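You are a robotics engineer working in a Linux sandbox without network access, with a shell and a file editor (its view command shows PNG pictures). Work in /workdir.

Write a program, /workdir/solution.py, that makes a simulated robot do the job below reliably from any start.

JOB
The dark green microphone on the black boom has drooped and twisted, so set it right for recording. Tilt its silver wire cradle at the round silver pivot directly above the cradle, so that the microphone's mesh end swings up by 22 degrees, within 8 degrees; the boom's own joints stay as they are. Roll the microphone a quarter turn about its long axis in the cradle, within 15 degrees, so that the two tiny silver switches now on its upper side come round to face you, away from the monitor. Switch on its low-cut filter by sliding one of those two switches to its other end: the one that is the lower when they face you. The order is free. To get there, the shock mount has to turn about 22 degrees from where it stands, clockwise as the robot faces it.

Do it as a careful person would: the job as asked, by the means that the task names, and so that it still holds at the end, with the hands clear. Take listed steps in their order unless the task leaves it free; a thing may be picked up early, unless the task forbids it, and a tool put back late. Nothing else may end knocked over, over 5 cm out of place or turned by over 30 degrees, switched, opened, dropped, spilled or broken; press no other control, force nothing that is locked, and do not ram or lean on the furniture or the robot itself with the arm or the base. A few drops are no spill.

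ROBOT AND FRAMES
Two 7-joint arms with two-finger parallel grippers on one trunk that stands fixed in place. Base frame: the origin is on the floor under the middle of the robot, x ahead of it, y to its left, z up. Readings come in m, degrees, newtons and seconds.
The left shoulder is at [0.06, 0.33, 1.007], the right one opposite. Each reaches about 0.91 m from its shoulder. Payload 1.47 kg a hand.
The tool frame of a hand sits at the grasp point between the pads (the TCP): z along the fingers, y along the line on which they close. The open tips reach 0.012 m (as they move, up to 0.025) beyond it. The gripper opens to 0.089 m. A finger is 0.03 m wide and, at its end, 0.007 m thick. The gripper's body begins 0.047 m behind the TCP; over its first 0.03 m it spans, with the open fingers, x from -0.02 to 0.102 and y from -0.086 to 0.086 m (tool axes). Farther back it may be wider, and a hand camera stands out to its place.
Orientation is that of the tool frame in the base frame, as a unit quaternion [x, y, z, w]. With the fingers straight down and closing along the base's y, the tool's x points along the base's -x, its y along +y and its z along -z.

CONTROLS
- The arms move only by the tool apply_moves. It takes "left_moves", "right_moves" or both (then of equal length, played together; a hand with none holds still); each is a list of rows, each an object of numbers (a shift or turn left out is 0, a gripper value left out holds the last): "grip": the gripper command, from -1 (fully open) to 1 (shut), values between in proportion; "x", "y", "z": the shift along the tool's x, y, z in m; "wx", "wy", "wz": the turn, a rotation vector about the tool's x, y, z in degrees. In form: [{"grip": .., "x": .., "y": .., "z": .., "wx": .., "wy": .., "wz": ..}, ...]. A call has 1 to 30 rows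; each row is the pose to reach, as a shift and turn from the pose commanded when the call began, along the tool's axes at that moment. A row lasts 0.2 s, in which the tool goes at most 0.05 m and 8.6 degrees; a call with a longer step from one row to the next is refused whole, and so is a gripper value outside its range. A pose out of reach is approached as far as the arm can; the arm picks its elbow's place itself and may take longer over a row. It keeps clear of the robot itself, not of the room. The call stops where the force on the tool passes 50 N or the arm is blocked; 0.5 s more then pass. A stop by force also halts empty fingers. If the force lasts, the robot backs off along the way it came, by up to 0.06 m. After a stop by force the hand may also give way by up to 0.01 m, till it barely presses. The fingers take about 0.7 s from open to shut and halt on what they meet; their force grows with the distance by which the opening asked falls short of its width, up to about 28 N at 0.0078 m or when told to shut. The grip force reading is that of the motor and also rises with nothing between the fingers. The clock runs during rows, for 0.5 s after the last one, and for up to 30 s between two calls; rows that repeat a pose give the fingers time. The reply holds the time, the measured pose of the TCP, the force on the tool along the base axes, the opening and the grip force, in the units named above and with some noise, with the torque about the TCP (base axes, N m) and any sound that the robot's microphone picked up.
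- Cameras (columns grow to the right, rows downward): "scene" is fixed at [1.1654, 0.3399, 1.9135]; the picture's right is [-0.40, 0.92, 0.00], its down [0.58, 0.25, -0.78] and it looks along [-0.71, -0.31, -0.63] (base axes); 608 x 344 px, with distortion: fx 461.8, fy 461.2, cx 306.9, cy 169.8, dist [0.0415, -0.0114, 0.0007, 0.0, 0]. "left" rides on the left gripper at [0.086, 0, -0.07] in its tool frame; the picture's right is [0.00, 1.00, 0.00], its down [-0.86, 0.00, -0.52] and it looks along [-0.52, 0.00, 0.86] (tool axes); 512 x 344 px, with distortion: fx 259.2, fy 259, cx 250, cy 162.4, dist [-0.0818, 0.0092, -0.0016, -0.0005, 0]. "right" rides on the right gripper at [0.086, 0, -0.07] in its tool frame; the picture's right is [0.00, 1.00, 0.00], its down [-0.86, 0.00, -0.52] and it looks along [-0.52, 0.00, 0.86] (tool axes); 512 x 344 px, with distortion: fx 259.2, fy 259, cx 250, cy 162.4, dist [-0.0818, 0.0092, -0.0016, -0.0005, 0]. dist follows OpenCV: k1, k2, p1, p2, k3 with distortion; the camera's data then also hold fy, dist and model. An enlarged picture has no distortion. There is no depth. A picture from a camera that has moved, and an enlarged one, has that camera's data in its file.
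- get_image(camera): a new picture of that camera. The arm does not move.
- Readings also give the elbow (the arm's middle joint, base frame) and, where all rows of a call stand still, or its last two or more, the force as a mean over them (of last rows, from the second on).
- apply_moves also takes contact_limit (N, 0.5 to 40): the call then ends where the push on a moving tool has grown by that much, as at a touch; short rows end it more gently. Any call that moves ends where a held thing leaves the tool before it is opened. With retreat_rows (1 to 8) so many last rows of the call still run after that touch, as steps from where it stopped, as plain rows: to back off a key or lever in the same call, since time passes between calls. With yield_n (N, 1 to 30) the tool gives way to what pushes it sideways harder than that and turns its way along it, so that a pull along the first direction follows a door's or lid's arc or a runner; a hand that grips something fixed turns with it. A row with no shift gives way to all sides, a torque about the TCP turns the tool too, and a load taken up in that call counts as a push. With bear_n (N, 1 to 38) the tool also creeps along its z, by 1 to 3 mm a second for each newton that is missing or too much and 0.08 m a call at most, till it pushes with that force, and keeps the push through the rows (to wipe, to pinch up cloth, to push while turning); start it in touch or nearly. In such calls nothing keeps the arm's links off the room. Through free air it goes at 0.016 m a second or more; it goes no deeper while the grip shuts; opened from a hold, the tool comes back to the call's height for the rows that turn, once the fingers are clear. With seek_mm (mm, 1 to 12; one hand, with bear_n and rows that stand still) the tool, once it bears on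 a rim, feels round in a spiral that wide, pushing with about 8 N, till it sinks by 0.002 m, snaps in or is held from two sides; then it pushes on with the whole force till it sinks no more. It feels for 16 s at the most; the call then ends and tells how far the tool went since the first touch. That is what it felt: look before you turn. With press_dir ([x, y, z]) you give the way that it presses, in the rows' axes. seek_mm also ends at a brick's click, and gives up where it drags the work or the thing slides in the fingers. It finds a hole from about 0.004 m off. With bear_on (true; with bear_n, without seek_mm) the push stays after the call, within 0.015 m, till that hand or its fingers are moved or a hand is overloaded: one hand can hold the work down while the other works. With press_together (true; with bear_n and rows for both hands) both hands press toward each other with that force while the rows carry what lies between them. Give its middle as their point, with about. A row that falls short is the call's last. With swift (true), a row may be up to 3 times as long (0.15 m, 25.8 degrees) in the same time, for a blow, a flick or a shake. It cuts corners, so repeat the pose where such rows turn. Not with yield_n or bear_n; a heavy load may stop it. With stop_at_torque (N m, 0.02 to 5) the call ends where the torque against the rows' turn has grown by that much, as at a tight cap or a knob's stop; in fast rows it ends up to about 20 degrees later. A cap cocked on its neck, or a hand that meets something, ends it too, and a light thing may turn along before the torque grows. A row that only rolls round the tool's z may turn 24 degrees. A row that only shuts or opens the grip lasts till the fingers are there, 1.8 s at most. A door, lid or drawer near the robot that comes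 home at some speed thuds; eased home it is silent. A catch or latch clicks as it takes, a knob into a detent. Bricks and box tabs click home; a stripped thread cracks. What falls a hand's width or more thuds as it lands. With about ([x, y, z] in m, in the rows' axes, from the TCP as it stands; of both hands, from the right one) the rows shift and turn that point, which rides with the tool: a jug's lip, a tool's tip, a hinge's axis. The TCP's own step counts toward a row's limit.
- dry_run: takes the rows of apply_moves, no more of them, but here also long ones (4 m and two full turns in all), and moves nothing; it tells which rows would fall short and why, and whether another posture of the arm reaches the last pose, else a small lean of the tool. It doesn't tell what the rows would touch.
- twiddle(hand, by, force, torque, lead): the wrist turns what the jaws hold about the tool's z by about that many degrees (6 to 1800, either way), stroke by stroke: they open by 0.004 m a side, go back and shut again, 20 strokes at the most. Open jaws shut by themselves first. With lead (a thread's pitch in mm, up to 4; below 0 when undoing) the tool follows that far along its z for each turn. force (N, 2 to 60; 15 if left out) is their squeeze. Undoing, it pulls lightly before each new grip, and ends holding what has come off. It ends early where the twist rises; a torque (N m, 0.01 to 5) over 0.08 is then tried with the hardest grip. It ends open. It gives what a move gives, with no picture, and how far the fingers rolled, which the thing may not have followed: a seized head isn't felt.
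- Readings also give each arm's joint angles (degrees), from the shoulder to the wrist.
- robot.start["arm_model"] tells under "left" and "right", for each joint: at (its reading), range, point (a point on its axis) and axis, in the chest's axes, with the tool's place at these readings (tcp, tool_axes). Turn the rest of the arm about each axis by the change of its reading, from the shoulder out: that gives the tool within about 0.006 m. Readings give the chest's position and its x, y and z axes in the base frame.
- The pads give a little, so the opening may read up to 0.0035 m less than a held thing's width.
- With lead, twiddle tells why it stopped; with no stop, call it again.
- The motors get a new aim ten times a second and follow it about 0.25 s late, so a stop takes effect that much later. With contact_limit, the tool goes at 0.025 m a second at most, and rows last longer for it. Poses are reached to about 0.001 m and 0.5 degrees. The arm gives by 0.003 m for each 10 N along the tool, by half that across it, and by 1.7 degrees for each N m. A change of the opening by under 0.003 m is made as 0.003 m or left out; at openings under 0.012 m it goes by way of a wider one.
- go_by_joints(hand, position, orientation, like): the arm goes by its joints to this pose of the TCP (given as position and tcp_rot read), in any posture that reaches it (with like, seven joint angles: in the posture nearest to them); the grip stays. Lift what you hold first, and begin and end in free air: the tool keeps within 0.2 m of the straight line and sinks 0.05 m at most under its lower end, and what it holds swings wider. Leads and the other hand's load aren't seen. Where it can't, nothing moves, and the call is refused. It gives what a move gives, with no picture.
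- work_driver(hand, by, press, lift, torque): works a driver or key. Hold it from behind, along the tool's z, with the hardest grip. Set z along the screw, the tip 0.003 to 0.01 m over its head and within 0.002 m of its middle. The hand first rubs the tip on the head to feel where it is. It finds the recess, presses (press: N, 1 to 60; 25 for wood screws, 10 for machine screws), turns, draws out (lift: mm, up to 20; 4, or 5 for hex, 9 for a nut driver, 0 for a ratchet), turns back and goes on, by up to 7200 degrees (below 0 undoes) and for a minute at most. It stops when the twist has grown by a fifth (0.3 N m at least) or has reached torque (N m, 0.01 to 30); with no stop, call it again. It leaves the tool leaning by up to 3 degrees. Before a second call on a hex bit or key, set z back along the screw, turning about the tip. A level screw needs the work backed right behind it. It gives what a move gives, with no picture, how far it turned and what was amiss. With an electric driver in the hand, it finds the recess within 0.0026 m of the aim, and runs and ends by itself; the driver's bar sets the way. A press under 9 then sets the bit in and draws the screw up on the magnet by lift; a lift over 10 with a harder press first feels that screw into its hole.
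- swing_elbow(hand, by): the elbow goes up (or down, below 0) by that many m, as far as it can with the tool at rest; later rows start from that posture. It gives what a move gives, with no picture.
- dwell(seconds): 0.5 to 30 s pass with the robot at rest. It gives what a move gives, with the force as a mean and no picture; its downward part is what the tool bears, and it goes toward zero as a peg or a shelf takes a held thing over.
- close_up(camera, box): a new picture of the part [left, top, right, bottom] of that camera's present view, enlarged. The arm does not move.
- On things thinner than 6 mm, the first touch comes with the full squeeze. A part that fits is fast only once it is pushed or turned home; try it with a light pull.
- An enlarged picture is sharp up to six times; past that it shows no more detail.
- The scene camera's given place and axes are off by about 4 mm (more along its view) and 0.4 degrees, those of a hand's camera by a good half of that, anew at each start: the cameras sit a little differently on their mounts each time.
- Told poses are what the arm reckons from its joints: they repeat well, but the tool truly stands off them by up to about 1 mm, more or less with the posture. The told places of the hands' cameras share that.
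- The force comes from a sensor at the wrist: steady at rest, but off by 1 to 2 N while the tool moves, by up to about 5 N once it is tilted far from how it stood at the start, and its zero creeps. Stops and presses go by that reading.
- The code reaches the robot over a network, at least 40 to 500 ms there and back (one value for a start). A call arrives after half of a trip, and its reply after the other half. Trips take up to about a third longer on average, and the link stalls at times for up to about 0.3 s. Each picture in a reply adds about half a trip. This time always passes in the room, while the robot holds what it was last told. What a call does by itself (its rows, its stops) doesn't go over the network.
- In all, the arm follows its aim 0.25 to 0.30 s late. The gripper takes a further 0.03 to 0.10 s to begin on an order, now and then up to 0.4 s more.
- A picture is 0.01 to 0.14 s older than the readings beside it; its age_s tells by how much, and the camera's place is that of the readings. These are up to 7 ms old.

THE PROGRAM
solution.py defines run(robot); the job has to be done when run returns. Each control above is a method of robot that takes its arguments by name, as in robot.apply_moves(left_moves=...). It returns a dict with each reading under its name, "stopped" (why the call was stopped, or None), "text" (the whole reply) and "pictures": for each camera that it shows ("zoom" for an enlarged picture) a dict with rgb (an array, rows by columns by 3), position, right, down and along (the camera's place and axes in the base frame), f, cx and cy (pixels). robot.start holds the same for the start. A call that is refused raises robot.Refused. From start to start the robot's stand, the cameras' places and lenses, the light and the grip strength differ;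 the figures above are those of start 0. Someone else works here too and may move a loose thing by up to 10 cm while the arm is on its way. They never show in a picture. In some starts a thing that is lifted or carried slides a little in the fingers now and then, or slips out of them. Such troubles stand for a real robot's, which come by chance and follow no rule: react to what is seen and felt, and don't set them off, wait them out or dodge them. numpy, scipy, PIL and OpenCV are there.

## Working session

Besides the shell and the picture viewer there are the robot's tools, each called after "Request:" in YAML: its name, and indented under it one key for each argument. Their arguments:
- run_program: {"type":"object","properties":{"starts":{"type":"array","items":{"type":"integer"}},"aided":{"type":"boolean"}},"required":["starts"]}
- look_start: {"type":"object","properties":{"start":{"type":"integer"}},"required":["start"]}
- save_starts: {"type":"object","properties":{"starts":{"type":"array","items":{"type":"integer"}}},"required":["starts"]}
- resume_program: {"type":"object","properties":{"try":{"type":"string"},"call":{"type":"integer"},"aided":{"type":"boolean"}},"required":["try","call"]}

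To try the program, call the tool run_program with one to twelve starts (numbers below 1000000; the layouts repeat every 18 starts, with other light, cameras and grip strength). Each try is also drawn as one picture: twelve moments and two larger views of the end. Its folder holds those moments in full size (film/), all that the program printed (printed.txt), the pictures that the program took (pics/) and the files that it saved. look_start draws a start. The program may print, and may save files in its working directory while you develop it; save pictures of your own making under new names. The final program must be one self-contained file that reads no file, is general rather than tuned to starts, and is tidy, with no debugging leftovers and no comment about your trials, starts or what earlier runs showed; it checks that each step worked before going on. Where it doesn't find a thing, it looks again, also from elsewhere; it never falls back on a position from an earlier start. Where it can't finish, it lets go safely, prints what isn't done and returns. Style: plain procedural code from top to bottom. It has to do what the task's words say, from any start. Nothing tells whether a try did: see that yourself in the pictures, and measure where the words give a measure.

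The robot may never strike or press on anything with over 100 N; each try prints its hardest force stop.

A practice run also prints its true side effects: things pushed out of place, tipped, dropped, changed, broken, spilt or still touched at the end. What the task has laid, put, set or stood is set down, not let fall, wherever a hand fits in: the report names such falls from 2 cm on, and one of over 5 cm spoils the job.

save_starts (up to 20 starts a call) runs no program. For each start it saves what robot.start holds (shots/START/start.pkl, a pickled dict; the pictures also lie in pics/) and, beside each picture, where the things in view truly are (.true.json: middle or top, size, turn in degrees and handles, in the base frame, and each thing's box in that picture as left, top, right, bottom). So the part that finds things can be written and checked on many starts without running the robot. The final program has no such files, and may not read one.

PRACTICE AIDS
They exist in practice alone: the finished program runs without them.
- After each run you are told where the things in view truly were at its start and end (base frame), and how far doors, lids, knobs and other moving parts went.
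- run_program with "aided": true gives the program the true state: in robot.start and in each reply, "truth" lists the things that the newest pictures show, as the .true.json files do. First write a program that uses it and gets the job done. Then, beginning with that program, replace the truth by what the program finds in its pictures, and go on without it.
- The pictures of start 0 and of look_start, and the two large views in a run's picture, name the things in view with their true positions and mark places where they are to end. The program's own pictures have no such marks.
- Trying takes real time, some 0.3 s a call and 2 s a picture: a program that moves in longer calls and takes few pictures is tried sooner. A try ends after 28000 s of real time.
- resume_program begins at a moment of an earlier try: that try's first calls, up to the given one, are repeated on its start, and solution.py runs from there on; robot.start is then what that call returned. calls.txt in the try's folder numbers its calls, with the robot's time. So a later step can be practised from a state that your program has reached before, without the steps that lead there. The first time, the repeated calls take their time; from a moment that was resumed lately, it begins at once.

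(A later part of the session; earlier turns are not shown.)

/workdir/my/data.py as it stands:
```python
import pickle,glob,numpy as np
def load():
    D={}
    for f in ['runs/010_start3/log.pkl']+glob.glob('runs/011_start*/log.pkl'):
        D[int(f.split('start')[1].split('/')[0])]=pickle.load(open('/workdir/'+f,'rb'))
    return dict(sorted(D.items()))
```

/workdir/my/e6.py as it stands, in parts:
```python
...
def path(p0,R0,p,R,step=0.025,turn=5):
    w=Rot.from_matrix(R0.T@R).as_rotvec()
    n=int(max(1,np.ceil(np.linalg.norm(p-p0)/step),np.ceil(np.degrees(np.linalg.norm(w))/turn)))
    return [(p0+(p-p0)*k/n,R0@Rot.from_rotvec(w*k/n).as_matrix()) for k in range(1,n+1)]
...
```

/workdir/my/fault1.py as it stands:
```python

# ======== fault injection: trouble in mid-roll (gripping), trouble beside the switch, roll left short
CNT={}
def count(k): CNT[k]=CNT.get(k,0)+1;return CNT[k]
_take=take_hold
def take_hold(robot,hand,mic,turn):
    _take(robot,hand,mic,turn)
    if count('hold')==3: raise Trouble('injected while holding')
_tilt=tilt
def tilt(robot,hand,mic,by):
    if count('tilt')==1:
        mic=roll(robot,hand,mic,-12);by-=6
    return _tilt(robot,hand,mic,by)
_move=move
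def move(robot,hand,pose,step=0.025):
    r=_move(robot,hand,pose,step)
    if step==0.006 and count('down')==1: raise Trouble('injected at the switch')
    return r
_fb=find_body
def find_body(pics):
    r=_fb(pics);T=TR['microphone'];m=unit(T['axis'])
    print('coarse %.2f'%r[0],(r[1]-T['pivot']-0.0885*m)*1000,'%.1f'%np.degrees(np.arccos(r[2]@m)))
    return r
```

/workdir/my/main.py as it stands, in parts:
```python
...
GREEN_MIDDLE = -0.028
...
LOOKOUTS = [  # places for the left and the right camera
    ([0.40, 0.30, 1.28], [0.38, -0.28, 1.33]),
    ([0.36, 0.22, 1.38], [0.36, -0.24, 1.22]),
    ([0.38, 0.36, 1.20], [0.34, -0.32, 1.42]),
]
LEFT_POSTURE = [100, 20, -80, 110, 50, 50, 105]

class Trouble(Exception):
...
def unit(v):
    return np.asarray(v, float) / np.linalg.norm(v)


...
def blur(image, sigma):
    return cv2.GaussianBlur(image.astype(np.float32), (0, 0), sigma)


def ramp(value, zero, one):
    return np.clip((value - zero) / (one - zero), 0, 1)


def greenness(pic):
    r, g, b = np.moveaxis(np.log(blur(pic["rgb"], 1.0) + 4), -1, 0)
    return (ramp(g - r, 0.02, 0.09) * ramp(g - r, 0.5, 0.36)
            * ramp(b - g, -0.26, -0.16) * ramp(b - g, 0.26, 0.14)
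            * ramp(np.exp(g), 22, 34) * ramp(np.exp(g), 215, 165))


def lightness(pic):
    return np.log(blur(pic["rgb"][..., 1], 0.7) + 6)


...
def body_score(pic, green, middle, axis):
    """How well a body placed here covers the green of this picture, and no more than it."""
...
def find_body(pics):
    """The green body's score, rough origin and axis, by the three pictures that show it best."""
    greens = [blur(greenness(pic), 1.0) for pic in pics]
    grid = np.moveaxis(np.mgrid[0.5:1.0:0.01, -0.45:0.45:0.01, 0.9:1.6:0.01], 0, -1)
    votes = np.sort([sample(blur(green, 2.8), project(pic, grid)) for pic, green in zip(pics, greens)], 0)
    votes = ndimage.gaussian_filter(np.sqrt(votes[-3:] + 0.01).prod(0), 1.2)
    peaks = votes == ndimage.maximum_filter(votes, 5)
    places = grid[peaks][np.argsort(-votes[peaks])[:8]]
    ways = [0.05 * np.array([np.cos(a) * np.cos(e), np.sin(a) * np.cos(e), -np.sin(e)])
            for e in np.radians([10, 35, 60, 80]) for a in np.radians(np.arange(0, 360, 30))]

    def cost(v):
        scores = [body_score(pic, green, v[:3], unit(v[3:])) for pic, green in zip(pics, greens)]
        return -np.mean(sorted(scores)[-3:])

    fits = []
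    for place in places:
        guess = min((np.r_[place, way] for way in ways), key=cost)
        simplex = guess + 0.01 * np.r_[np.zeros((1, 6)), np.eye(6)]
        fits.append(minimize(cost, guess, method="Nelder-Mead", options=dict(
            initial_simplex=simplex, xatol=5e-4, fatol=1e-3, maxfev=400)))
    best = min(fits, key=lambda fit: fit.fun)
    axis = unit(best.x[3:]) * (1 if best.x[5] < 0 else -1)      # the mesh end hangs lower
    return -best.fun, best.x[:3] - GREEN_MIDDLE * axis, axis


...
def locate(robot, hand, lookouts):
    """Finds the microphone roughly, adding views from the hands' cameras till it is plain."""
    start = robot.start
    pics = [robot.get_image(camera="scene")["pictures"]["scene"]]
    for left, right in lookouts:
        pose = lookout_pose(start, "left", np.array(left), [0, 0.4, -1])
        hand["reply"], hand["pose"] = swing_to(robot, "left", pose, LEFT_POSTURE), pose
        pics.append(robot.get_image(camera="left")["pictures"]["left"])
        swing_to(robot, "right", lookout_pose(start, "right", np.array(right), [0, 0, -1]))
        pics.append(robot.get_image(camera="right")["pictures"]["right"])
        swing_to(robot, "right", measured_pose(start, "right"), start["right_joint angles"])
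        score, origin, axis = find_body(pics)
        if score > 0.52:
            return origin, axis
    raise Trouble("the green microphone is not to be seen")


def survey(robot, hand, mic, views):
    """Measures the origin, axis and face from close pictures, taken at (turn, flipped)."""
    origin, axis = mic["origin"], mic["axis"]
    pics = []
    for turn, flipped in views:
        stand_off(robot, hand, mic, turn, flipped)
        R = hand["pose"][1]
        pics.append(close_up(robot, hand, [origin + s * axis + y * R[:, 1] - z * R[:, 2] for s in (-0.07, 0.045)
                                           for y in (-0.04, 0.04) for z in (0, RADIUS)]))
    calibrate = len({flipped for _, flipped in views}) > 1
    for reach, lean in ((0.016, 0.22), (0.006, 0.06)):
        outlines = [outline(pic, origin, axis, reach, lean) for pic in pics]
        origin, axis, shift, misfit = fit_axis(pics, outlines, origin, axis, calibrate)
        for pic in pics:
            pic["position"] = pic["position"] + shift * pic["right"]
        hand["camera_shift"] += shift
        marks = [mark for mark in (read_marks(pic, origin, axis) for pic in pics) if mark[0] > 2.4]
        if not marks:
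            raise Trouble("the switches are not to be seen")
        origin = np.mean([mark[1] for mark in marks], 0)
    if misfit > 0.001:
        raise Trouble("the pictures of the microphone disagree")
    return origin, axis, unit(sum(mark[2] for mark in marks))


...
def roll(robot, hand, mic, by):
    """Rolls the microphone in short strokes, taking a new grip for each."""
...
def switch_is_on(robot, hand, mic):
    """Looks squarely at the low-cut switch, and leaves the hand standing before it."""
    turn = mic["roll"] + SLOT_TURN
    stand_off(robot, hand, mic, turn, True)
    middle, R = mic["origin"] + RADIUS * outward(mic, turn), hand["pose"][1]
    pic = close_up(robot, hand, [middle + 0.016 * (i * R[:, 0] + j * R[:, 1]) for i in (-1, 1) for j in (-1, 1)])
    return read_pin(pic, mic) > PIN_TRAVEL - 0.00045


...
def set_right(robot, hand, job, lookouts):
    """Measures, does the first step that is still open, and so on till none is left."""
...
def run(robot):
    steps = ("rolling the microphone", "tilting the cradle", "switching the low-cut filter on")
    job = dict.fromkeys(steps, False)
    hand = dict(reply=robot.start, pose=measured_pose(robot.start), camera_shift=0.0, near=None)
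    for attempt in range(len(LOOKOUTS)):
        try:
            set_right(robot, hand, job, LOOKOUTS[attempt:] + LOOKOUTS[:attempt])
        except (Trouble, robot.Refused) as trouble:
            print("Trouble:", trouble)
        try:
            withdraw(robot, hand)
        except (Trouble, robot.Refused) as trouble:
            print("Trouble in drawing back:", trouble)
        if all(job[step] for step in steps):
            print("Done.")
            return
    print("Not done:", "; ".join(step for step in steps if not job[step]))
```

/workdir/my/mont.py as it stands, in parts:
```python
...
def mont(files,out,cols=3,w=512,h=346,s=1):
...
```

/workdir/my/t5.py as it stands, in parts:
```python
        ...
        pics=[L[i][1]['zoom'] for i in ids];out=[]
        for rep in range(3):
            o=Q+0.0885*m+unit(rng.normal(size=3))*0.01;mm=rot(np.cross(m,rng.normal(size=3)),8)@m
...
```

Request:
run_program:
  starts: [21,22,29]
  aided: true

```text
start 21: the program ran to its end; ended at 280 s after 120 calls; force stops 0; side effects: none; picture: runs/015_start21/film.png
truly, at the start (base frame, m): shock mount middle [0.755, -0.095, 1.276], turned to 22.0 degrees (shut -25.0, open 25.0); microphone middle [0.728, -0.016, 1.165], turned to 90.0 degrees (shut -90.0, open 90.0)
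truly, at the end (base frame, m): shock mount middle [0.752, -0.068, 1.274], turned to -0.2 degrees (shut -25.0, open 25.0); microphone middle [0.726, 0.048, 1.201], turned to 1.3 degrees (shut -90.0, open 90.0); low cut switch middle [0.701, 0.042, 1.203], slid to -0.003 (shut -0.003, open 0.003); pad switch middle [0.709, 0.052, 1.219], slid to -0.003 (shut -0.003, open 0.003); boom head middle [0.792, -0.088, 1.392], turned to -0.4 degrees (shut -25.0, open 25.0); microphone cable middle [0.772, -0.153, 1.373]
truly, parts that move: shock mount turns from -25 (shut) to 25 (open) degrees: 22 at the start, -0.2 to 22.1 on the way, -0.2 at the end; microphone turns from -90 (shut) to 90 (open) degrees: 90 at the start, -0.2 to 90 on the way, 1.3 at the end; upper boom arm turns from -40 (shut) to 60 (open) degrees: 0 at the start, 0 to 0.4 on the way, 0.4 at the end; boom head turns from -25 (shut) to 25 (open) degrees: -0 at the start, -0.4 to -0 on the way, -0.4 at the end; low cut switch slides from -3 (shut) to 3 (open) mm: -3 at the start, -3 to -3 on the way, -3 at the end; pad switch slides from -3 (shut) to 3 (open) mm: -3 at the start, -3 to -3 on the way, -3 at the end; lower boom arm turns from -50 (shut) to 45 (open) degrees: 0 at the start, -0.1 to 0 on the way, -0 at the end; function key slides from 0 (shut) to 4 (open) mm: -0 at the start, -0 to -0 on the way, -0 at the end
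coarse 0.74 [-4.4  1.9  1. ] 3.7
survey err(tool) [ 0.4 -0.9  1.2] shift 0.0 J [ 35  12 -24  77  47  55 115] shont=22 micne=90 upprm=0 booad=-0 lowch=-3 padch=-3
survey err(tool) [-1.  -1.3  0.9] shift 0.0 J [ 48   1 -22  99  20  23 133] shont=22 micne=90 upprm=0 booad=-0 lowch=-3 padch=-3
   roll 1.1 tilt 0.1
Trouble: injected while holding
coarse 0.54 [-12.6  15.9 -10.5] 29.7
   roll -6.5 tilt 19.9
Trouble: the switches are not to be seen
coarse 0.72 [-3.7 -0.8 -1.2] 3.5
   roll -0.3 tilt -4.0
survey err(tool) [-0.9 -1.3  1.4] shift 0.0 J [ 72  -1 -45 104  24  18 131] shont=22.1 micne=46.4 upprm=0.1 booad=-0.2 lowch=-3 padch=-3 lowrm=-0.1 funey=-0 meney=-0 altey=-0 secey=-0
   roll 44.5 tilt 0.4
survey err(tool) [-0.9 -0.4 -0.6] shift 0.0 J [102   7 -79  97  32  27 126] shont=22.1 micne=-0.1 upprm=0.1 booad=-0.3 lowch=-3 padch=-3 lowrm=-0 funey=-0 meney=-0 altey=-0 secey=-0
   roll 91.9 tilt -0.1
survey err(tool) [-0.5  1.6 -0.3] shift 0.0 J [  78   -3  -36  114 -102   49   59] shont=6 micne=12.5 upprm=0.3 booad=-0.3 lowch=-3 padch=-3 lowrm=-0 funey=-0 meney=-0 altey=-0 secey=-0
   roll 78.9 tilt 16.3
survey err(tool) [-0.5  2.   0.3] shift 0.0 J [  66   -3  -25  114 -102   49   58] shont=6.1 micne=1.3 upprm=0.3 booad=-0.4 lowch=-3 padch=-3 lowrm=-0 funey=-0 meney=-0 altey=-0 secey=-0
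   roll 90.2 tilt 15.9
survey err(tool) [-0.2  1.3 -0.2] shift 0.0 J [  44   -5   -5  115 -101   45   51] shont=-0.2 micne=1.3 upprm=0.4 booad=-0.4 lowch=-3 padch=-3 lowrm=-0 funey=-0 meney=-0 altey=-0 secey=-0
   roll 90.4 tilt 22.1
   pin -2.80
     mv -3.0 False;     mv -3.0 False;Trouble: injected at the switch
     mv -3.0 False;Not done: switching the low-cut filter on
misfit [0.3 0.2 0.1 0.1 1.4 0.2 0.3 0.1 0.1 0.2 0.1 0.1 0.1 0.1 0.1] J7 -68.7 154.3

start 22: the program ran to its end; ended at 237 s after 115 calls; force stops 0; side effects: none; picture: runs/015_start22/film.png
truly, at the start (base frame, m): shock mount middle [0.705, -0.145, 1.276], turned to 22.0 degrees (shut -25.0, open 25.0); microphone middle [0.678, -0.066, 1.165], turned to 90.0 degrees (shut -90.0, open 90.0); upper boom arm middle [0.748, -0.353, 1.348], turned to 0.0 degrees (shut -40.0, open 60.0); microphone cable middle [0.723, -0.203, 1.386]
truly, at the end (base frame, m): shock mount middle [0.705, -0.116, 1.277], turned to 0.1 degrees (shut -25.0, open 25.0); microphone middle [0.679, 0.0, 1.204], turned to 0.8 degrees (shut -90.0, open 90.0); low cut switch middle [0.655, -0.007, 1.206], slid to -0.003 (shut -0.003, open 0.003); pad switch middle [0.662, 0.004, 1.222], slid to -0.003 (shut -0.003, open 0.003); microphone cable middle [0.724, -0.202, 1.376]; boom head middle [0.744, -0.137, 1.395], turned to -0.2 degrees (shut -25.0, open 25.0); upper boom arm middle [0.749, -0.351, 1.351], turned to 0.9 degrees (shut -40.0, open 60.0)
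truly, parts that move: shock mount turns from -25 (shut) to 25 (open) degrees: 22 at the start, 0.1 to 22 on the way, 0.1 at the end; microphone turns from -90 (shut) to 90 (open) degrees: 90 at the start, 0.3 to 90 on the way, 0.8 at the end; upper boom arm turns from -40 (shut) to 60 (open) degrees: 0 at the start, 0 to 0.9 on the way, 0.9 at the end; boom head turns from -25 (shut) to 25 (open) degrees: -0 at the start, -0.3 to -0 on the way, -0.2 at the end; low cut switch slides from -3 (shut) to 3 (open) mm: -3 at the start, -3 to -3 on the way, -3 at the end; pad switch slides from -3 (shut) to 3 (open) mm: -3 at the start, -3 to -3 on the way, -3 at the end; lower boom arm turns from -50 (shut) to 45 (open) degrees: 0 at the start, -0.1 to 0 on the way, -0.1 at the end; function key slides from 0 (shut) to 4 (open) mm: -0 at the start, -0 to -0 on the way, -0 at the end
coarse 0.72 [ 0.3 -0.  -8.3] 2.5
survey err(tool) [-0.5 -0.8 -1.1] shift -1.5 J [ 35   6 -14  85  40  48 120] shont=22 micne=90 upprm=0 booad=-0 lowch=-3 padch=-3
survey err(tool) [ 0. -0. -2.] shift -1.5 J [ 42  -4  -8 105  -1  20 156] shont=22 micne=90 upprm=0 booad=-0 lowch=-3 padch=-3
   roll 0.2 tilt -0.1
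Trouble: injected while holding
coarse 0.76 [ 3.   3.2 -4.6] 4.6
   roll -0.5 tilt -4.5
survey err(tool) [-0.2  0.8 -1.7] shift -1.5 J [ 147   11 -117  109   42   14  122] shont=22 micne=46.4 upprm=0.2 booad=-0.1 lowch=-3 padch=-3 lowrm=-0.1 funey=-0 altey=-0 meney=-0 secey=-0
   roll 43.7 tilt -0.0
survey err(tool) [ 0.2  0.  -1.4] shift -1.5 J [ 136   12 -108  102   33   25  130] shont=22 micne=0.9 upprm=0.3 booad=-0.2 lowch=-3 padch=-3 lowrm=-0.1 funey=-0 altey=-0 meney=-0 secey=-0
   roll 88.8 tilt -0.5
survey err(tool) [ 0.5 -0.5 -0.5] shift -1.5 J [  92   -5  -40  116 -100   58   57] shont=5.8 micne=14.2 upprm=0.6 booad=-0.2 lowch=-3 padch=-3 lowrm=-0.1 funey=-0 altey=-0 meney=-0 secey=-0
   roll 77.0 tilt 16.4
Trouble: the hand stopped short (out of reach)
coarse 0.70 [ 7.1 -7.4 -0.6] 6.0
   roll 1.2 tilt 12.0
survey err(tool) [ 0.4 -0.4 -0.6] shift -1.5 J [  50   -2   -1  116 -106   54   68] shont=5.8 micne=0.3 upprm=0.6 booad=-0.2 lowch=-3 padch=-3 lowrm=-0.1 funey=-0 altey=-0 meney=-0 secey=-0
   roll 90.9 tilt 16.2
survey err(tool) [-0.1 -0.8 -0.1] shift -1.5 J [ 40  -5   8 116 -97  54  50] shont=0.1 micne=0.8 upprm=0.9 booad=-0.2 lowch=-3 padch=-3 lowrm=-0.1 funey=-0 altey=-0 meney=-0 secey=-0
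   roll 90.5 tilt 22.1
   pin -2.60
     mv -3.0 False;     mv -3.0 False;Trouble: injected at the switch
     mv -3.0 False;Not done: switching the low-cut filter on
misfit [0.4 0.4 0.1 0.1 0.5 0.4 0.1 0.1 0.2 0.2 0.1 0.3 0.2 0.2] J7 -66.5 175.4

start 29: the program ran to its end; ended at 298 s after 135 calls; force stops 0; side effects: none; picture: runs/015_start29/film.png
truly, at the start (base frame, m): shock mount middle [0.705, -0.095, 1.276], turned to 22.0 degrees (shut -25.0, open 25.0); microphone middle [0.678, -0.016, 1.165], turned to 90.0 degrees (shut -90.0, open 90.0); upper boom arm middle [0.748, -0.303, 1.348], turned to 0.0 degrees (shut -40.0, open 60.0)
truly, at the end (base frame, m): shock mount middle [0.707, -0.069, 1.278], turned to 0.9 degrees (shut -25.0, open 25.0); microphone middle [0.682, 0.046, 1.204], turned to -0.8 degrees (shut -90.0, open 90.0); low cut switch middle [0.658, 0.043, 1.211], slid to 0.003 (shut -0.003, open 0.003); pad switch middle [0.664, 0.05, 1.222], slid to -0.003 (shut -0.003, open 0.003); boom head middle [0.746, -0.09, 1.396], turned to -0.3 degrees (shut -25.0, open 25.0); microphone cable middle [0.725, -0.154, 1.377]; upper boom arm middle [0.75, -0.303, 1.351], turned to 0.9 degrees (shut -40.0, open 60.0)
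truly, parts that move: shock mount turns from -25 (shut) to 25 (open) degrees: 22 at the start, 0.8 to 22.1 on the way, 0.9 at the end; microphone turns from -90 (shut) to 90 (open) degrees: 90 at the start, -3.2 to 90 on the way, -0.8 at the end; upper boom arm turns from -40 (shut) to 60 (open) degrees: 0 at the start, 0 to 0.9 on the way, 0.9 at the end; boom head turns from -25 (shut) to 25 (open) degrees: -0 at the start, -0.4 to -0 on the way, -0.3 at the end; low cut switch slides from -3 (shut) to 3 (open) mm: -3 at the start, -3 to 3 on the way, 3 at the end; pad switch slides from -3 (shut) to 3 (open) mm: -3 at the start, -3 to -3 on the way, -3 at the end; lower boom arm turns from -50 (shut) to 45 (open) degrees: 0 at the start, 0 to 0 on the way, -0 at the end; function key slides from 0 (shut) to 4 (open) mm: -0 at the start, -0 to -0 on the way, -0 at the end
coarse 0.54 [ 7.  -2.9  9.5] 5.6
survey err(tool) [-1.2  0.8  1. ] shift -1.3 J [ 42  21 -44  64  60  78 104] shont=22 micne=90 upprm=0 booad=-0 lowch=-3 padch=-3
survey err(tool) [-2.5  1.2 -0.8] shift -1.3 J [ 58 -10 -27 111  -3  18 154] shont=22 micne=90 upprm=0 booad=-0 lowch=-3 padch=-3
   roll 0.1 tilt 0.7
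Trouble: injected while holding
coarse 0.57 [ 4.2  4.5 -3. ] 2.2
   roll -0.1 tilt -1.8
survey err(tool) [-1.8  1.3 -1.8] shift -1.3 J [ 148   15 -125  110   44   22  121] shont=22 micne=46 upprm=0.1 booad=-0.2 lowch=-3 padch=-3 lowrm=-0 funey=-0 meney=-0 altey=-0 secey=-0
   roll 43.1 tilt 0.9
survey err(tool) [-2.6  1.1 -0.1] shift -1.3 J [ 148   15 -125  108   36   24  127] shont=22.1 micne=-2.8 upprm=0.2 booad=-0.3 lowch=-3 padch=-3 lowrm=-0 funey=-0 meney=-0 altey=-0 secey=-0
   roll 90.8 tilt 0.1
survey err(tool) [-1.6 -1.3  0. ] shift -1.3 J [ 125   68 -105  127   25    4  -16] shont=6.5 micne=10.9 upprm=0.3 booad=-0.3 lowch=-3 padch=-3 lowrm=-0 funey=-0 meney=-0 altey=-0 secey=-0
   roll 78.9 tilt 16.0
survey err(tool) [-1.8 -1.6  0.6] shift -1.3 J [ 124   70 -104  126   37    5  -25] shont=6.6 micne=-0.9 upprm=0.4 booad=-0.3 lowch=-3 padch=-3 lowrm=-0 funey=-0 meney=-0 altey=-0 secey=-0
   roll 90.8 tilt 15.9
survey err(tool) [-2.2 -1.7  0.6] shift -1.3 J [ 124   69 -106  127   43    5  -39] shont=0.9 micne=-0.9 upprm=0.9 booad=-0.3 lowch=-3 padch=-3 lowrm=-0 funey=-0 meney=-0 altey=-0 secey=-0
   roll 90.7 tilt 22.0
   pin -2.40
     mv -3.0 False;     mv -3.0 False;Trouble: injected at the switch
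     mv -3.0 False;coarse 0.63 [13.2 -6.   3.3] 7.5
   roll 2.7 tilt 23.2
survey err(tool) [-2.1 -1.3  0.9] shift -1.3 J [  42  -12   -4  124 -115   43   62] shont=0.9 micne=-0.9 upprm=0.9 booad=-0.3 lowch=-3 padch=-3 lowrm=-0 funey=-0 meney=-0 altey=-0 secey=-0
   roll 90.7 tilt 22.1
   pin -2.50
     mv -3.0 False;     mv -3.0 False;     mv 3.0 True;     mv 3.0 False;     mv 3.0 False;survey err(tool) [-2.2 -1.3  0.3] shift -1.3 J [  40  -11    4  122 -100   51   53] shont=0.9 micne=-0.8 upprm=0.9 booad=-0.3 lowch=3 padch=-3 lowrm=-0 funey=-0 meney=-0 altey=-0 secey=-0
   roll 90.7 tilt 21.9
   pin 3.40
Done.
misfit [0.3 0.4 0.2 0.3 0.4 0.3 0.2 0.2 0.3 0.3 0.3 0.3 0.3 0.3 0.3 0.3 0.3 0.3] J7 -79.4 167.5
```

```bash
cd /workdir; cat > my/t7.py <<'E'
import sys,pickle,glob;sys.path.insert(0,'my')
from main import *;from mont import mont
np.set_printoptions(precision=2,suppress=True,linewidth=170)
def sets():
    for f in sorted(glob.glob('runs/01[2-9]_start*/log.pkl')+glob.glob('runs/02*_start*/log.pkl')):
        L=pickle.load(open(f,'rb'));G=[e for e in L if e[0]=='get_image']
        for i in range(0,len(G)-2,3):
            if 'scene' not in G[i][1] or 'microphone' not in G[i+2][2]: continue
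            yield f.split('/')[1]+'.%d'%(i//3),[list(e[1].values())[0] for e in G[i:i+3]],G[i+2][2]['microphone']
if __name__=='__main__':
  ims=[]
  for n,pics,T in sets():
    Q=np.array(T['pivot']);m=unit(T['axis'])
    print(n,np.array([body_score(p,blur(greenness(p),1),Q+0.061*m,m) for p in pics]))
    if n in('015_start21.1','015_start29.0','015_start22.2'):
        ims+=[p['rgb'][:,:,::-1].copy() for p in pics]+[(np.dstack([greenness(p)]*3)*255).astype(np.uint8) for p in pics]
  mont(ims,'my/m0.png',3,s=0.8)
E
python3 my/t7.py
```

```text
012_start0.0 [0.77 0.53 0.6 ]
012_start1.0 [0.73 0.58 0.8 ]
012_start2.0 [0.8  0.58 0.77]
015_start21.0 [0.71 0.68 0.67]
015_start21.1 [0.5  0.8  0.66]
015_start21.2 [0.73 0.6  0.72]
015_start22.0 [0.7  0.74 0.6 ]
015_start22.1 [0.68 0.71 0.69]
015_start22.2 [0.67 0.66 0.66]
015_start29.0 [0.26 0.63 0.63]
015_start29.1 [0.25 0.55 0.66]
015_start29.2 [0.51 0.6  0.64]
```

View /workdir/my/m0.png

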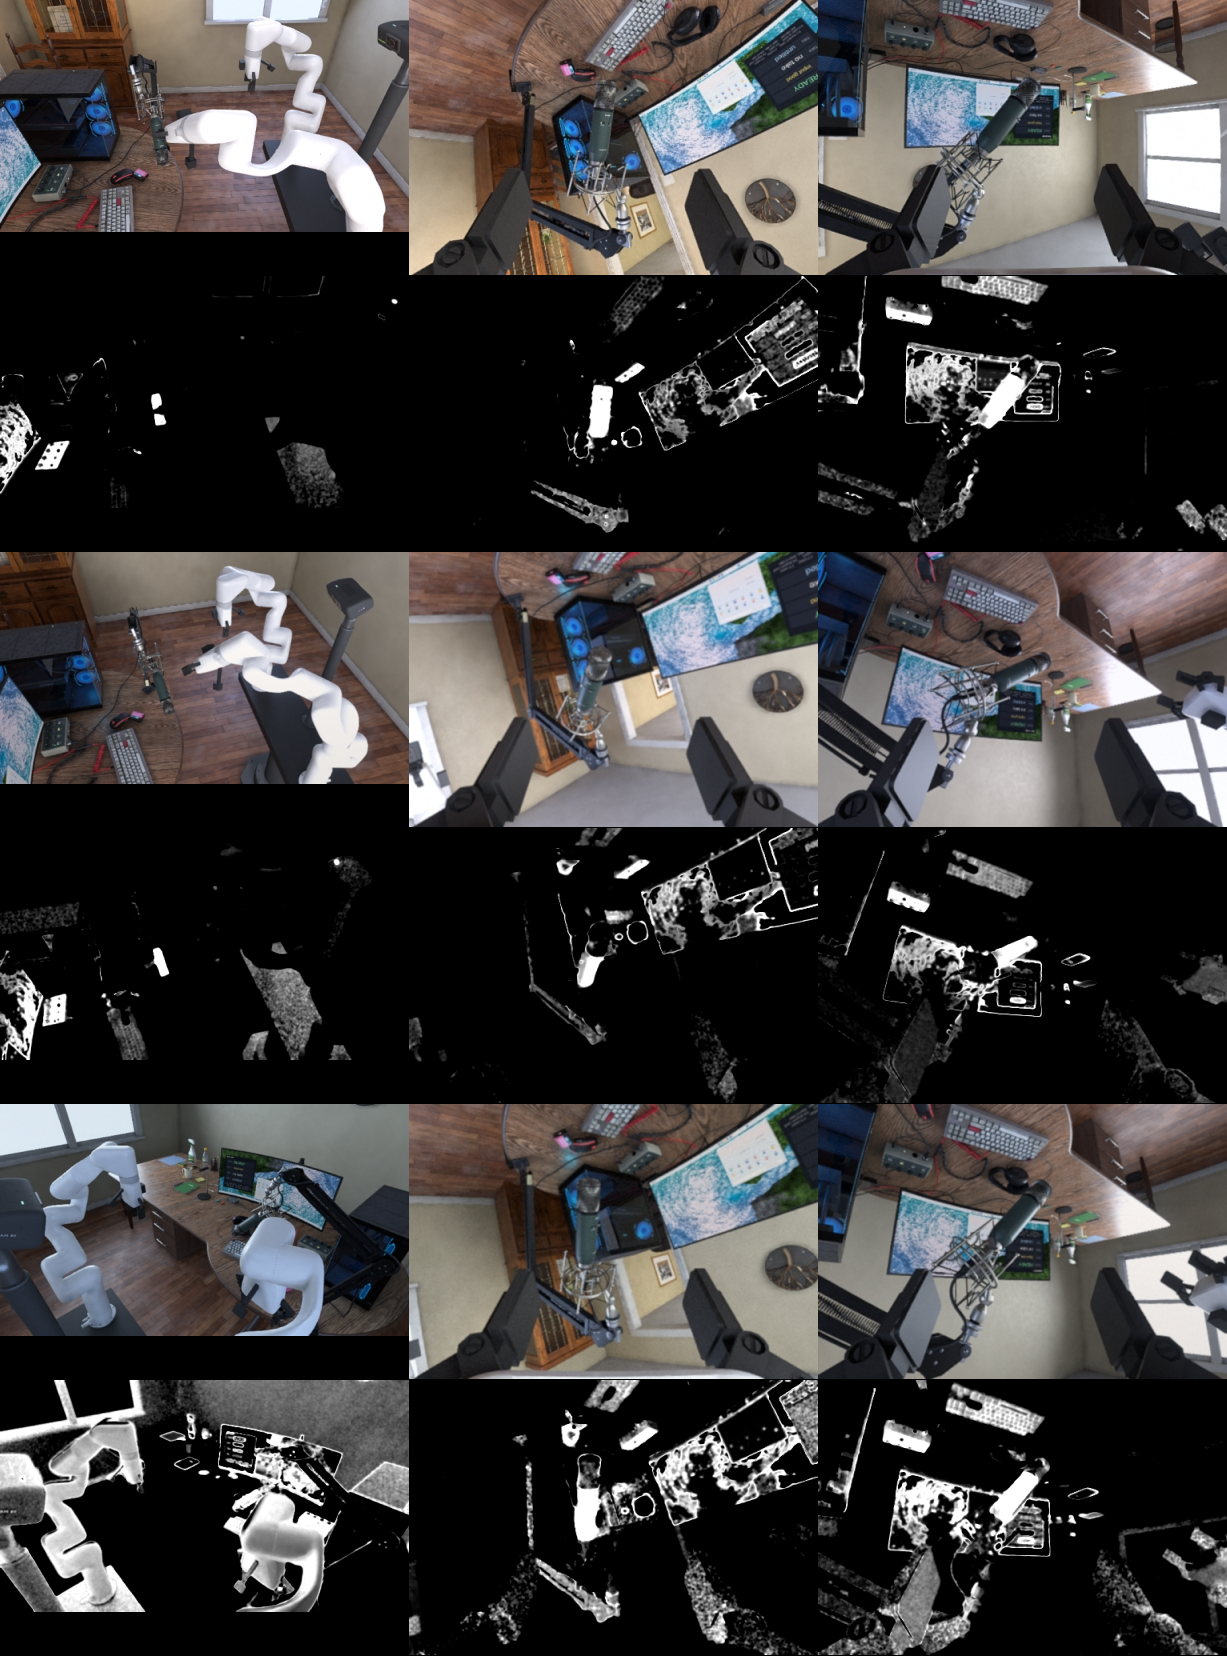

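```bash
cd /workdir; python3 - <<'E'
s=open('my/main.py').read()
i=s.index("    fits = []\n    for place in places:");j=s.index("    axis = unit(best.x[3:])")
s=s[:i]+'''    def improve(guess):
        simplex = guess + 0.01 * np.r_[np.zeros((1, 6)), np.eye(6)]
        v = minimize(cost, guess, method="Nelder-Mead", options=dict(initial_simplex=simplex, maxfev=250)).x
        return np.r_[v[:3], 0.05 * unit(v[3:])]

    guesses = [guess for place in places for guess in sorted((np.r_[place, way] for way in ways), key=cost)[:4]]
    for keep in (6, 3, 1):
        guesses = sorted(map(improve, guesses), key=cost)[:keep]
    best = guesses[0]
'''+s[j:]
s=s.replace("axis = unit(best.x[3:]) * (1 if best.x[5] < 0 else -1)      # the mesh end hangs lower","axis = unit(best[3:]) * (1 if best[5] < 0 else -1)      # the mesh end hangs lower")
s=s.replace("return -best.fun, best.x[:3] - GREEN_MIDDLE * axis, axis","return -cost(best), best[:3] - GREEN_MIDDLE * axis, axis")
s=s.replace("[np.argsort(-votes[peaks])[:8]]","[np.argsort(-votes[peaks])[:6]]")
open('my/main.py','w').write(s)
E
cat > my/t8.py <<'E'
import sys,time;sys.path.insert(0,'my')
import main;from main import *;from t7 import sets;from data import load
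np.set_printoptions(precision=2,suppress=True,linewidth=170)
A=list(sets())+[(str(k),[L[0][1]['scene'],L[2][1]['left'],L[1][1]['right']],L[0][2]['microphone']) for k,L in load().items()]
def variant(lo,hi,smooth):
    def greenness(pic):
        r,g,b=np.moveaxis(np.log(blur(pic["rgb"],1.0)+4),-1,0)
        out=(ramp(g-r,lo,hi)*ramp(g-r,0.5,0.36)*ramp(b-g,-0.26,-0.16)*ramp(b-g,0.26,0.14)*ramp(np.exp(g),22,34)*ramp(np.exp(g),215,165))
        if smooth: out=out*ramp(blur(abs(g-blur(g,1.5)),1.0),0.12,0.04)
        return out
    return greenness
for v in eval(sys.argv[1]):
    main.greenness=variant(*v);R=[];t=time.time()
    for n,pics,T in A:
        Q=np.array(T['pivot']);m=unit(T['axis']);sc,o,a=main.find_body(pics);e=o-Q-0.0885*m
        R.append((sc,abs(e@m)*1000,np.linalg.norm(e-m*(e@m))*1000,np.degrees(np.arccos(min(1,a@m)))))
    R=np.array(R);print(v,'score min/mean',R[:,0].min().round(2),R[:,0].mean().round(2),'max',R[:,1:].max(0),'mean',R[:,1:].mean(0),[A[i][0] for i in R[:,1:].argmax(0)],round((time.time()-t)/len(A),1))
E
python3 my/t8.py "[(0.02,0.09,0),(0.04,0.12,0),(0.06,0.14,0)]" & python3 my/t8.py "[(0.02,0.09,1),(0.04,0.12,1),(0.06,0.14,1)]"; wait
```

```text
(0.02, 0.09, 0) score min/mean 0.54 0.7 max [ 8.73 12.28  7.7 ] mean [3.63 5.19 3.16] ['015_start29.2', '015_start29.2', '015_start29.2'] 3.8
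(0.04, 0.12, 0) score min/mean 0.58 0.7 max [ 7.7  12.77  7.36] mean [2.9  4.94 3.47] ['015_start29.2', '015_start29.2', '015_start29.2'] 3.6
(0.06, 0.14, 0) score min/mean 0.52 0.69 max [ 7.41 12.81  6.91] mean [2.41 5.36 3.76] ['015_start29.2', '015_start29.2', '015_start29.2'] 3.7
(0.02, 0.09, 1) score min/mean 0.61 0.71 max [3.83 9.54 8.22] mean [1.63 3.9  3.83] ['13', '13', '015_start22.0'] 3.9
(0.04, 0.12, 1) score min/mean 0.59 0.7 max [ 3.92 10.03  8.14] mean [1.48 4.34 4.27] ['13', '13', '015_start22.0'] 3.6
(0.06, 0.14, 1) score min/mean 0.54 0.68 max [ 4.06 11.09  6.46] mean [1.53 4.7  3.48] ['6', '14', '015_start21.1'] 3.7
```

```bash
cd /workdir; python3 - <<'E'
s=open('my/main.py').read()
def rep(a,b):
    global s
    assert s.count(a)==1,(s.count(a),a)
    s=s.replace(a,b)
i=s.index("def greenness(");j=s.index("def lightness(")
s=s[:i]+'''def greenness(pic):
    """From 0 to 1: how much each pixel looks like the body's smooth, dull green."""
    r, g, b = np.moveaxis(np.log(blur(pic["rgb"], 1.0) + 4), -1, 0)
    roughness = blur(abs(g - blur(g, 1.5)), 1.0)
    return (ramp(g - r, 0.03, 0.10) * ramp(g - r, 0.5, 0.36)
            * ramp(b - g, -0.26, -0.16) * ramp(b - g, 0.26, 0.14)
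            * ramp(np.exp(g), 22, 34) * ramp(np.exp(g), 215, 165) * ramp(roughness, 0.12, 0.04))


'''+s[j:]
rep("if score > 0.52:","if score > 0.56:")
rep("LEFT_POSTURE = [100, 20, -80, 110, 50, 50, 105]","LEFT_POSTURE = [40, -25, -15, 115, 5, 50, 140]\nATTEMPTS = 5")
rep('''    for attempt in range(len(LOOKOUTS)):
        try:
            set_right(robot, hand, job, LOOKOUTS[attempt:] + LOOKOUTS[:attempt])''','''    for attempt in range(ATTEMPTS):
        try:
            set_right(robot, hand, job, np.roll(LOOKOUTS, -attempt, axis=0))''')
rep('np.array(left)','left');rep('np.array(right)','right')
rep("PIN_TRAVEL - 0.00045","PIN_TRAVEL - 0.00035")
rep("if misfit > 0.001:","if misfit > 0.0012:")
open('my/main.py','w').write(s)
E
cat my/main.py my/dev.py my/fault1.py > solution.py; python3 -c "import solution"; sed -i 's/for rep in range(3)/for rep in range(2)/' my/t5.py; python3 my/t5.py | grep -o "mis [0-9.]* mk [0-9]" | sort | uniq -c | tail -4
```

```text
      1 mis 0.36 mk 2
      1 mis 0.38 mk 2
      1 mis 0.42 mk 2
      1 mis 0.65 mk 2
```

Request:
run_program:
  starts: [24,25,26]
  aided: true

```text
start 24: the program ran to its end; ended at 296 s after 135 calls; force stops 0; side effects: none; picture: runs/016_start24/film.png
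truly, at the start (base frame, m): shock mount middle [0.755, -0.095, 1.276], turned to 22.0 degrees (shut -25.0, open 25.0); microphone middle [0.728, -0.016, 1.165], turned to 90.0 degrees (shut -90.0, open 90.0)
truly, at the end (base frame, m): shock mount middle [0.754, -0.066, 1.274], turned to -0.6 degrees (shut -25.0, open 25.0); microphone middle [0.727, 0.05, 1.202], turned to 1.6 degrees (shut -90.0, open 90.0); low cut switch middle [0.703, 0.047, 1.21], slid to 0.003 (shut -0.003, open 0.003); pad switch middle [0.71, 0.054, 1.221], slid to -0.003 (shut -0.003, open 0.003); boom head middle [0.793, -0.087, 1.393], turned to -0.3 degrees (shut -25.0, open 25.0); microphone cable middle [0.773, -0.152, 1.373]
truly, parts that move: shock mount turns from -25 (shut) to 25 (open) degrees: 22 at the start, -0.6 to 22.1 on the way, -0.6 at the end; microphone turns from -90 (shut) to 90 (open) degrees: 90 at the start, -1.5 to 90 on the way, 1.6 at the end; upper boom arm turns from -40 (shut) to 60 (open) degrees: 0 at the start, 0 to 0.5 on the way, 0.5 at the end; boom head turns from -25 (shut) to 25 (open) degrees: -0 at the start, -0.3 to -0 on the way, -0.3 at the end; low cut switch slides from -3 (shut) to 3 (open) mm: -3 at the start, -3 to 3 on the way, 3 at the end; pad switch slides from -3 (shut) to 3 (open) mm: -3 at the start, -3 to -3 on the way, -3 at the end; lower boom arm turns from -50 (shut) to 45 (open) degrees: 0 at the start, -0.1 to 0 on the way, -0.1 at the end; function key slides from 0 (shut) to 4 (open) mm: -0 at the start, -0 to -0 on the way, -0 at the end
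coarse 0.69 [-2.2  3.4 -2.5] 4.2
survey err(tool) [ 0.5 -0.4 -2.1] shift 2.2 J [ 32  15 -24  76  56  60 106] shont=22 micne=90 upprm=0 booad=-0 lowch=-3 padch=-3
survey err(tool) [ 1.9  0.4 -1.2] shift 2.2 J [ 55   0 -29 100  17  23 136] shont=22 micne=90 upprm=0 booad=-0 lowch=-3 padch=-3
   roll -0.3 tilt -0.5
Trouble: injected while holding
coarse 0.73 [-6.   3.8 -3.4] 3.4
   roll -0.1 tilt -3.0
survey err(tool) [ 2.1  0.8 -0.5] shift 2.2 J [ 23  -1   4 102  20  20 136] shont=22 micne=45.4 upprm=0.1 booad=-0.1 lowch=-3 padch=-3 lowrm=-0.1 funey=-0 altey=-0 meney=-0 secey=-0
   roll 44.6 tilt -0.5
survey err(tool) [ 2.   0.7 -0.6] shift 2.2 J [ 38   0 -12 101  18  21 135] shont=22 micne=-1.2 upprm=0.1 booad=-0.2 lowch=-3 padch=-3 lowrm=-0.1 funey=-0 altey=-0 meney=-0 secey=-0
   roll 91.9 tilt -1.0
survey err(tool) [ 1.2 -1.8 -0.5] shift 2.2 J [  30   -3   10  114 -102   48   60] shont=5.5 micne=12 upprm=0.3 booad=-0.2 lowch=-3 padch=-3 lowrm=-0.1 funey=-0 altey=-0 meney=-0 secey=-0
   roll 79.4 tilt 16.1
survey err(tool) [ 1.  -1.  -0.6] shift 2.2 J [  27   -2   14  113 -100   48   58] shont=5.6 micne=1.4 upprm=0.3 booad=-0.3 lowch=-3 padch=-3 lowrm=-0.1 funey=-0 altey=-0 meney=-0 secey=-0
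   roll 90.1 tilt 15.8
survey err(tool) [ 1.3 -1.3 -0.5] shift 2.2 J [ 13  -6  24 115 -99  43  51] shont=-0.6 micne=1.6 upprm=0.5 booad=-0.3 lowch=-3 padch=-3 lowrm=-0.1 funey=-0 altey=-0 meney=-0 secey=-0
   roll 90.0 tilt 22.0
   pin -2.70
     mv -3.0 False;     mv -3.0 False;Trouble: injected at the switch
     mv -3.0 False;coarse 0.65 [-4.8  1.9 -2.7] 2.9
   roll -0.8 tilt 20.3
survey err(tool) [ 1.2 -1.2 -0.3] shift 2.2 J [ 23  -5  16 114 -97  47  51] shont=-0.6 micne=1.6 upprm=0.5 booad=-0.3 lowch=-3 padch=-3 lowrm=-0.1 funey=-0 altey=-0 meney=-0 secey=-0
   roll 89.7 tilt 21.9
   pin -2.80
     mv -3.0 False;     mv -3.0 False;     mv 3.0 True;     mv 3.0 False;     mv 3.0 False;survey err(tool) [ 0.6 -1.5 -0.3] shift 2.2 J [  16   -6   21  115 -100   43   51] shont=-0.6 micne=1.6 upprm=0.5 booad=-0.3 lowch=3 padch=-3 lowrm=-0.1 funey=-0 altey=-0 meney=-0 secey=-0
   roll 89.9 tilt 21.9
   pin 3.40
Done.
misfit [0.3 0.4 0.1 0.1 0.2 0.1 0.1 0.1 0.1 0.1 0.1 0.2 0.2 0.1 0.1 0.1 0.1 0.1] J7 -80.0 140.6

start 25: the program ran to its end; ended at 310 s after 135 calls; force stops 0; side effects: none; picture: runs/016_start25/film.png
truly, at the start (base frame, m): shock mount middle [0.705, -0.145, 1.276], turned to 22.0 degrees (shut -25.0, open 25.0); microphone middle [0.678, -0.066, 1.165], turned to 90.0 degrees (shut -90.0, open 90.0); upper boom arm middle [0.748, -0.353, 1.348], turned to 0.0 degrees (shut -40.0, open 60.0); microphone cable middle [0.723, -0.203, 1.386]
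truly, at the end (base frame, m): shock mount middle [0.706, -0.117, 1.276], turned to 0.2 degrees (shut -25.0, open 25.0); microphone middle [0.681, -0.001, 1.204], turned to 0.9 degrees (shut -90.0, open 90.0); low cut switch middle [0.657, -0.004, 1.211], slid to 0.003 (shut -0.003, open 0.003); pad switch middle [0.664, 0.003, 1.222], slid to -0.003 (shut -0.003, open 0.003); boom head middle [0.746, -0.138, 1.395], turned to -0.2 degrees (shut -25.0, open 25.0); microphone cable middle [0.725, -0.202, 1.375]; upper boom arm middle [0.75, -0.351, 1.351], turned to 0.8 degrees (shut -40.0, open 60.0)
truly, parts that move: shock mount turns from -25 (shut) to 25 (open) degrees: 22 at the start, 0.2 to 22.1 on the way, 0.2 at the end; microphone turns from -90 (shut) to 90 (open) degrees: 90 at the start, 0.1 to 90 on the way, 0.9 at the end; upper boom arm turns from -40 (shut) to 60 (open) degrees: 0 at the start, 0 to 0.8 on the way, 0.8 at the end; boom head turns from -25 (shut) to 25 (open) degrees: -0 at the start, -0.3 to -0 on the way, -0.2 at the end; low cut switch slides from -3 (shut) to 3 (open) mm: -3 at the start, -3 to 3 on the way, 3 at the end; pad switch slides from -3 (shut) to 3 (open) mm: -3 at the start, -3 to -3 on the way, -3 at the end; lower boom arm turns from -50 (shut) to 45 (open) degrees: 0 at the start, -0.2 to 0 on the way, -0.1 at the end; function key slides from 0 (shut) to 4 (open) mm: -0 at the start, -0 to -0 on the way, -0 at the end
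coarse 0.75 [-1.1 -0.8  1.2] 2.2
survey err(tool) [ 0.3  0.5 -1.1] shift 0.1 J [ 31   7 -10  84  42  50 118] shont=22 micne=90 upprm=0 booad=-0 lowch=-3 padch=-3
survey err(tool) [ 0.6  0.9 -0.9] shift 0.1 J [ 45  -3 -12 104   5  20 150] shont=22 micne=90 upprm=0 booad=-0 lowch=-3 padch=-3
   roll 1.1 tilt -0.0
Trouble: injected while holding
coarse 0.74 [ 1.2 -1.7 -0.8] 5.9
   roll -0.4 tilt -6.4
survey err(tool) [-0.   2.  -1.2] shift 0.1 J [ 24  -4   9 109  15  13 146] shont=22 micne=46.6 upprm=0.1 booad=-0.1 lowch=-3 padch=-3 lowrm=-0.1 funey=-0 altey=-0 meney=-0 secey=-0
   roll 44.7 tilt 0.3
survey err(tool) [-0.2  1.9 -1.1] shift 0.1 J [ 45  -3 -12 104   4  21 151] shont=22 micne=0.5 upprm=0.2 booad=-0.2 lowch=-3 padch=-3 lowrm=-0.2 funey=-0 altey=-0 meney=-0 secey=-0
   roll 91.6 tilt -0.2
survey err(tool) [ 0.1 -0.9  0.3] shift 0.1 J [ 38  -3  12 114 -96  55  57] shont=6 micne=12.4 upprm=0.4 booad=-0.2 lowch=-3 padch=-3 lowrm=-0.1 funey=-0 altey=-0 meney=-0 secey=-0
   roll 79.2 tilt 16.1
survey err(tool) [-0.3 -0.6  0.4] shift 0.1 J [ 39  -3  11 114 -96  56  57] shont=6.1 micne=0.8 upprm=0.4 booad=-0.2 lowch=-3 padch=-3 lowrm=-0.1 funey=-0 altey=-0 meney=-0 secey=-0
   roll 91.1 tilt 16.0
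survey err(tool) [-0.1 -1.2  0.5] shift 0.1 J [ 31  -6  17 115 -95  52  49] shont=0.2 micne=0.8 upprm=0.8 booad=-0.2 lowch=-3 padch=-3 lowrm=-0.1 funey=-0 altey=-0 meney=-0 secey=-0
   roll 90.9 tilt 22.2
   pin -2.90
     mv -3.0 False;     mv -3.0 False;Trouble: injected at the switch
     mv -3.0 False;coarse 0.73 [ 0.4 -3.9 -0.8] 4.1
   roll -0.1 tilt 18.0
survey err(tool) [-0.2 -1.3  0.4] shift 0.1 J [ 24  -5  24 114 -94  52  53] shont=0.2 micne=0.8 upprm=0.8 booad=-0.2 lowch=-3 padch=-3 lowrm=-0.1 funey=-0 altey=-0 meney=-0 secey=-0
   roll 91.0 tilt 22.1
   pin -2.80
     mv -3.0 False;     mv -3.0 False;     mv 3.0 True;     mv 3.0 False;     mv 3.0 False;survey err(tool) [-0.  -1.7  0.3] shift 0.1 J [ 16  -7  30 115 -94  49  49] shont=0.2 micne=0.9 upprm=0.8 booad=-0.2 lowch=3 padch=-3 lowrm=-0.1 funey=-0 altey=-0 meney=-0 secey=-0
   roll 91.0 tilt 22.2
   pin 3.40
Done.
misfit [0.3 0.2 0.1 0.1 0.2 0.1 0.1 0.1 0.1 0.1 0.1 0.1 0.1 0.1 0.2 0.2 0.1 0.1] J7 -67.3 161.5

start 26: the program ran to its end; ended at 297 s after 135 calls; force stops 0; side effects: none; picture: runs/016_start26/film.png
truly, at the start (base frame, m): shock mount middle [0.705, -0.095, 1.276], turned to 22.0 degrees (shut -25.0, open 25.0); microphone middle [0.678, -0.016, 1.165], turned to 90.0 degrees (shut -90.0, open 90.0); upper boom arm middle [0.748, -0.303, 1.348], turned to 0.0 degrees (shut -40.0, open 60.0)
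truly, at the end (base frame, m): shock mount middle [0.706, -0.067, 1.276], turned to 0.2 degrees (shut -25.0, open 25.0); microphone middle [0.681, 0.049, 1.203], turned to 1.0 degrees (shut -90.0, open 90.0); low cut switch middle [0.657, 0.046, 1.21], slid to 0.003 (shut -0.003, open 0.003); pad switch middle [0.664, 0.053, 1.221], slid to -0.003 (shut -0.003, open 0.003); boom head middle [0.745, -0.087, 1.394], turned to -0.3 degrees (shut -25.0, open 25.0); microphone cable middle [0.725, -0.152, 1.375]; upper boom arm middle [0.749, -0.301, 1.351], turned to 0.8 degrees (shut -40.0, open 60.0)
truly, parts that move: shock mount turns from -25 (shut) to 25 (open) degrees: 22 at the start, 0.2 to 22.1 on the way, 0.2 at the end; microphone turns from -90 (shut) to 90 (open) degrees: 90 at the start, -1.9 to 90 on the way, 1 at the end; upper boom arm turns from -40 (shut) to 60 (open) degrees: 0 at the start, 0 to 0.8 on the way, 0.8 at the end; boom head turns from -25 (shut) to 25 (open) degrees: -0 at the start, -0.3 to -0 on the way, -0.3 at the end; low cut switch slides from -3 (shut) to 3 (open) mm: -3 at the start, -3 to 3 on the way, 3 at the end; pad switch slides from -3 (shut) to 3 (open) mm: -3 at the start, -3 to -3 on the way, -3 at the end; lower boom arm turns from -50 (shut) to 45 (open) degrees: 0 at the start, -0.1 to 0 on the way, -0.1 at the end; function key slides from 0 (shut) to 4 (open) mm: -0 at the start, -0 to -0 on the way, -0 at the end
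coarse 0.71 [0.  2.6 1. ] 1.4
survey err(tool) [-0.8  0.3 -1.4] shift -1.6 J [ 38   5 -24  86  45  55 112] shont=22 micne=90 upprm=0 booad=-0 lowch=-3 padch=-3
survey err(tool) [-2.8  0.7 -0.1] shift -1.6 J [ 42  -9 -12 110   7  20 145] shont=22 micne=90 upprm=0 booad=-0 lowch=-3 padch=-3
   roll 0.3 tilt 0.0
Trouble: injected while holding
coarse 0.71 [0.8 1.8 0.9] 1.4
   roll -0.0 tilt -0.9
survey err(tool) [-3.1  1.2  0.5] shift -1.6 J [ 20  -8   9 110  16  20 140] shont=22 micne=47.1 upprm=0.2 booad=-0.1 lowch=-3 padch=-3 lowrm=-0 funey=-0 meney=-0 altey=-0 secey=-0
   roll 42.5 tilt 0.1
survey err(tool) [-2.6  2.1 -0.2] shift -1.6 J [ 40  -8 -11 109   8  20 144] shont=22.1 micne=-1.6 upprm=0.3 booad=-0.2 lowch=-3 padch=-3 lowrm=-0.1 funey=-0 meney=-0 altey=-0 secey=-0
   roll 91.6 tilt -0.3
survey err(tool) [-1.4 -1.7  1.2] shift -1.6 J [ 35  -9  10 121 -99  52  59] shont=5.7 micne=12.1 upprm=0.5 booad=-0.2 lowch=-3 padch=-3 lowrm=-0.1 funey=-0 meney=-0 altey=-0 secey=-0
   roll 79.1 tilt 16.8
survey err(tool) [-1.1 -1.4  0.8] shift -1.6 J [ 40  -9   5 121 -99  53  58] shont=5.8 micne=0.8 upprm=0.5 booad=-0.3 lowch=-3 padch=-3 lowrm=-0.1 funey=-0 meney=-0 altey=-0 secey=-0
   roll 90.3 tilt 16.5
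survey err(tool) [-0.9 -1.2  0.6] shift -1.6 J [ 34 -12   8 122 -99  48  52] shont=0.2 micne=1 upprm=0.8 booad=-0.3 lowch=-3 padch=-3 lowrm=-0.1 funey=-0 meney=-0 altey=-0 secey=-0
   roll 89.7 tilt 22.1
   pin -2.80
     mv -3.0 False;     mv -3.0 False;Trouble: injected at the switch
     mv -3.0 False;coarse 0.66 [-0.5 -0.4  1.6] 3.6
   roll 0.2 tilt 18.2
survey err(tool) [-1.  -1.   0.6] shift -1.6 J [ 30 -12  12 122 -99  48  56] shont=0.2 micne=1 upprm=0.8 booad=-0.3 lowch=-3 padch=-3 lowrm=-0.1 funey=-0 meney=-0 altey=-0 secey=-0
   roll 89.5 tilt 22.2
   pin -2.70
     mv -3.0 False;     mv -3.0 False;     mv 3.0 True;     mv 3.0 False;     mv 3.0 False;survey err(tool) [-0.8 -1.1  0.5] shift -1.6 J [ 25 -13  16 122 -98  46  52] shont=0.2 micne=1 upprm=0.8 booad=-0.3 lowch=3 padch=-3 lowrm=-0.1 funey=-0 meney=-0 altey=-0 secey=-0
   roll 89.8 tilt 22.0
   pin 3.30
Done.
misfit [0.3 0.3 0.1 0.1 0.1 0.1 0.2 0.1 0.1 0.1 0.2 0.2 0.2 0.2 0.2 0.1 0.3 0.2] J7 -72.9 147.4
```

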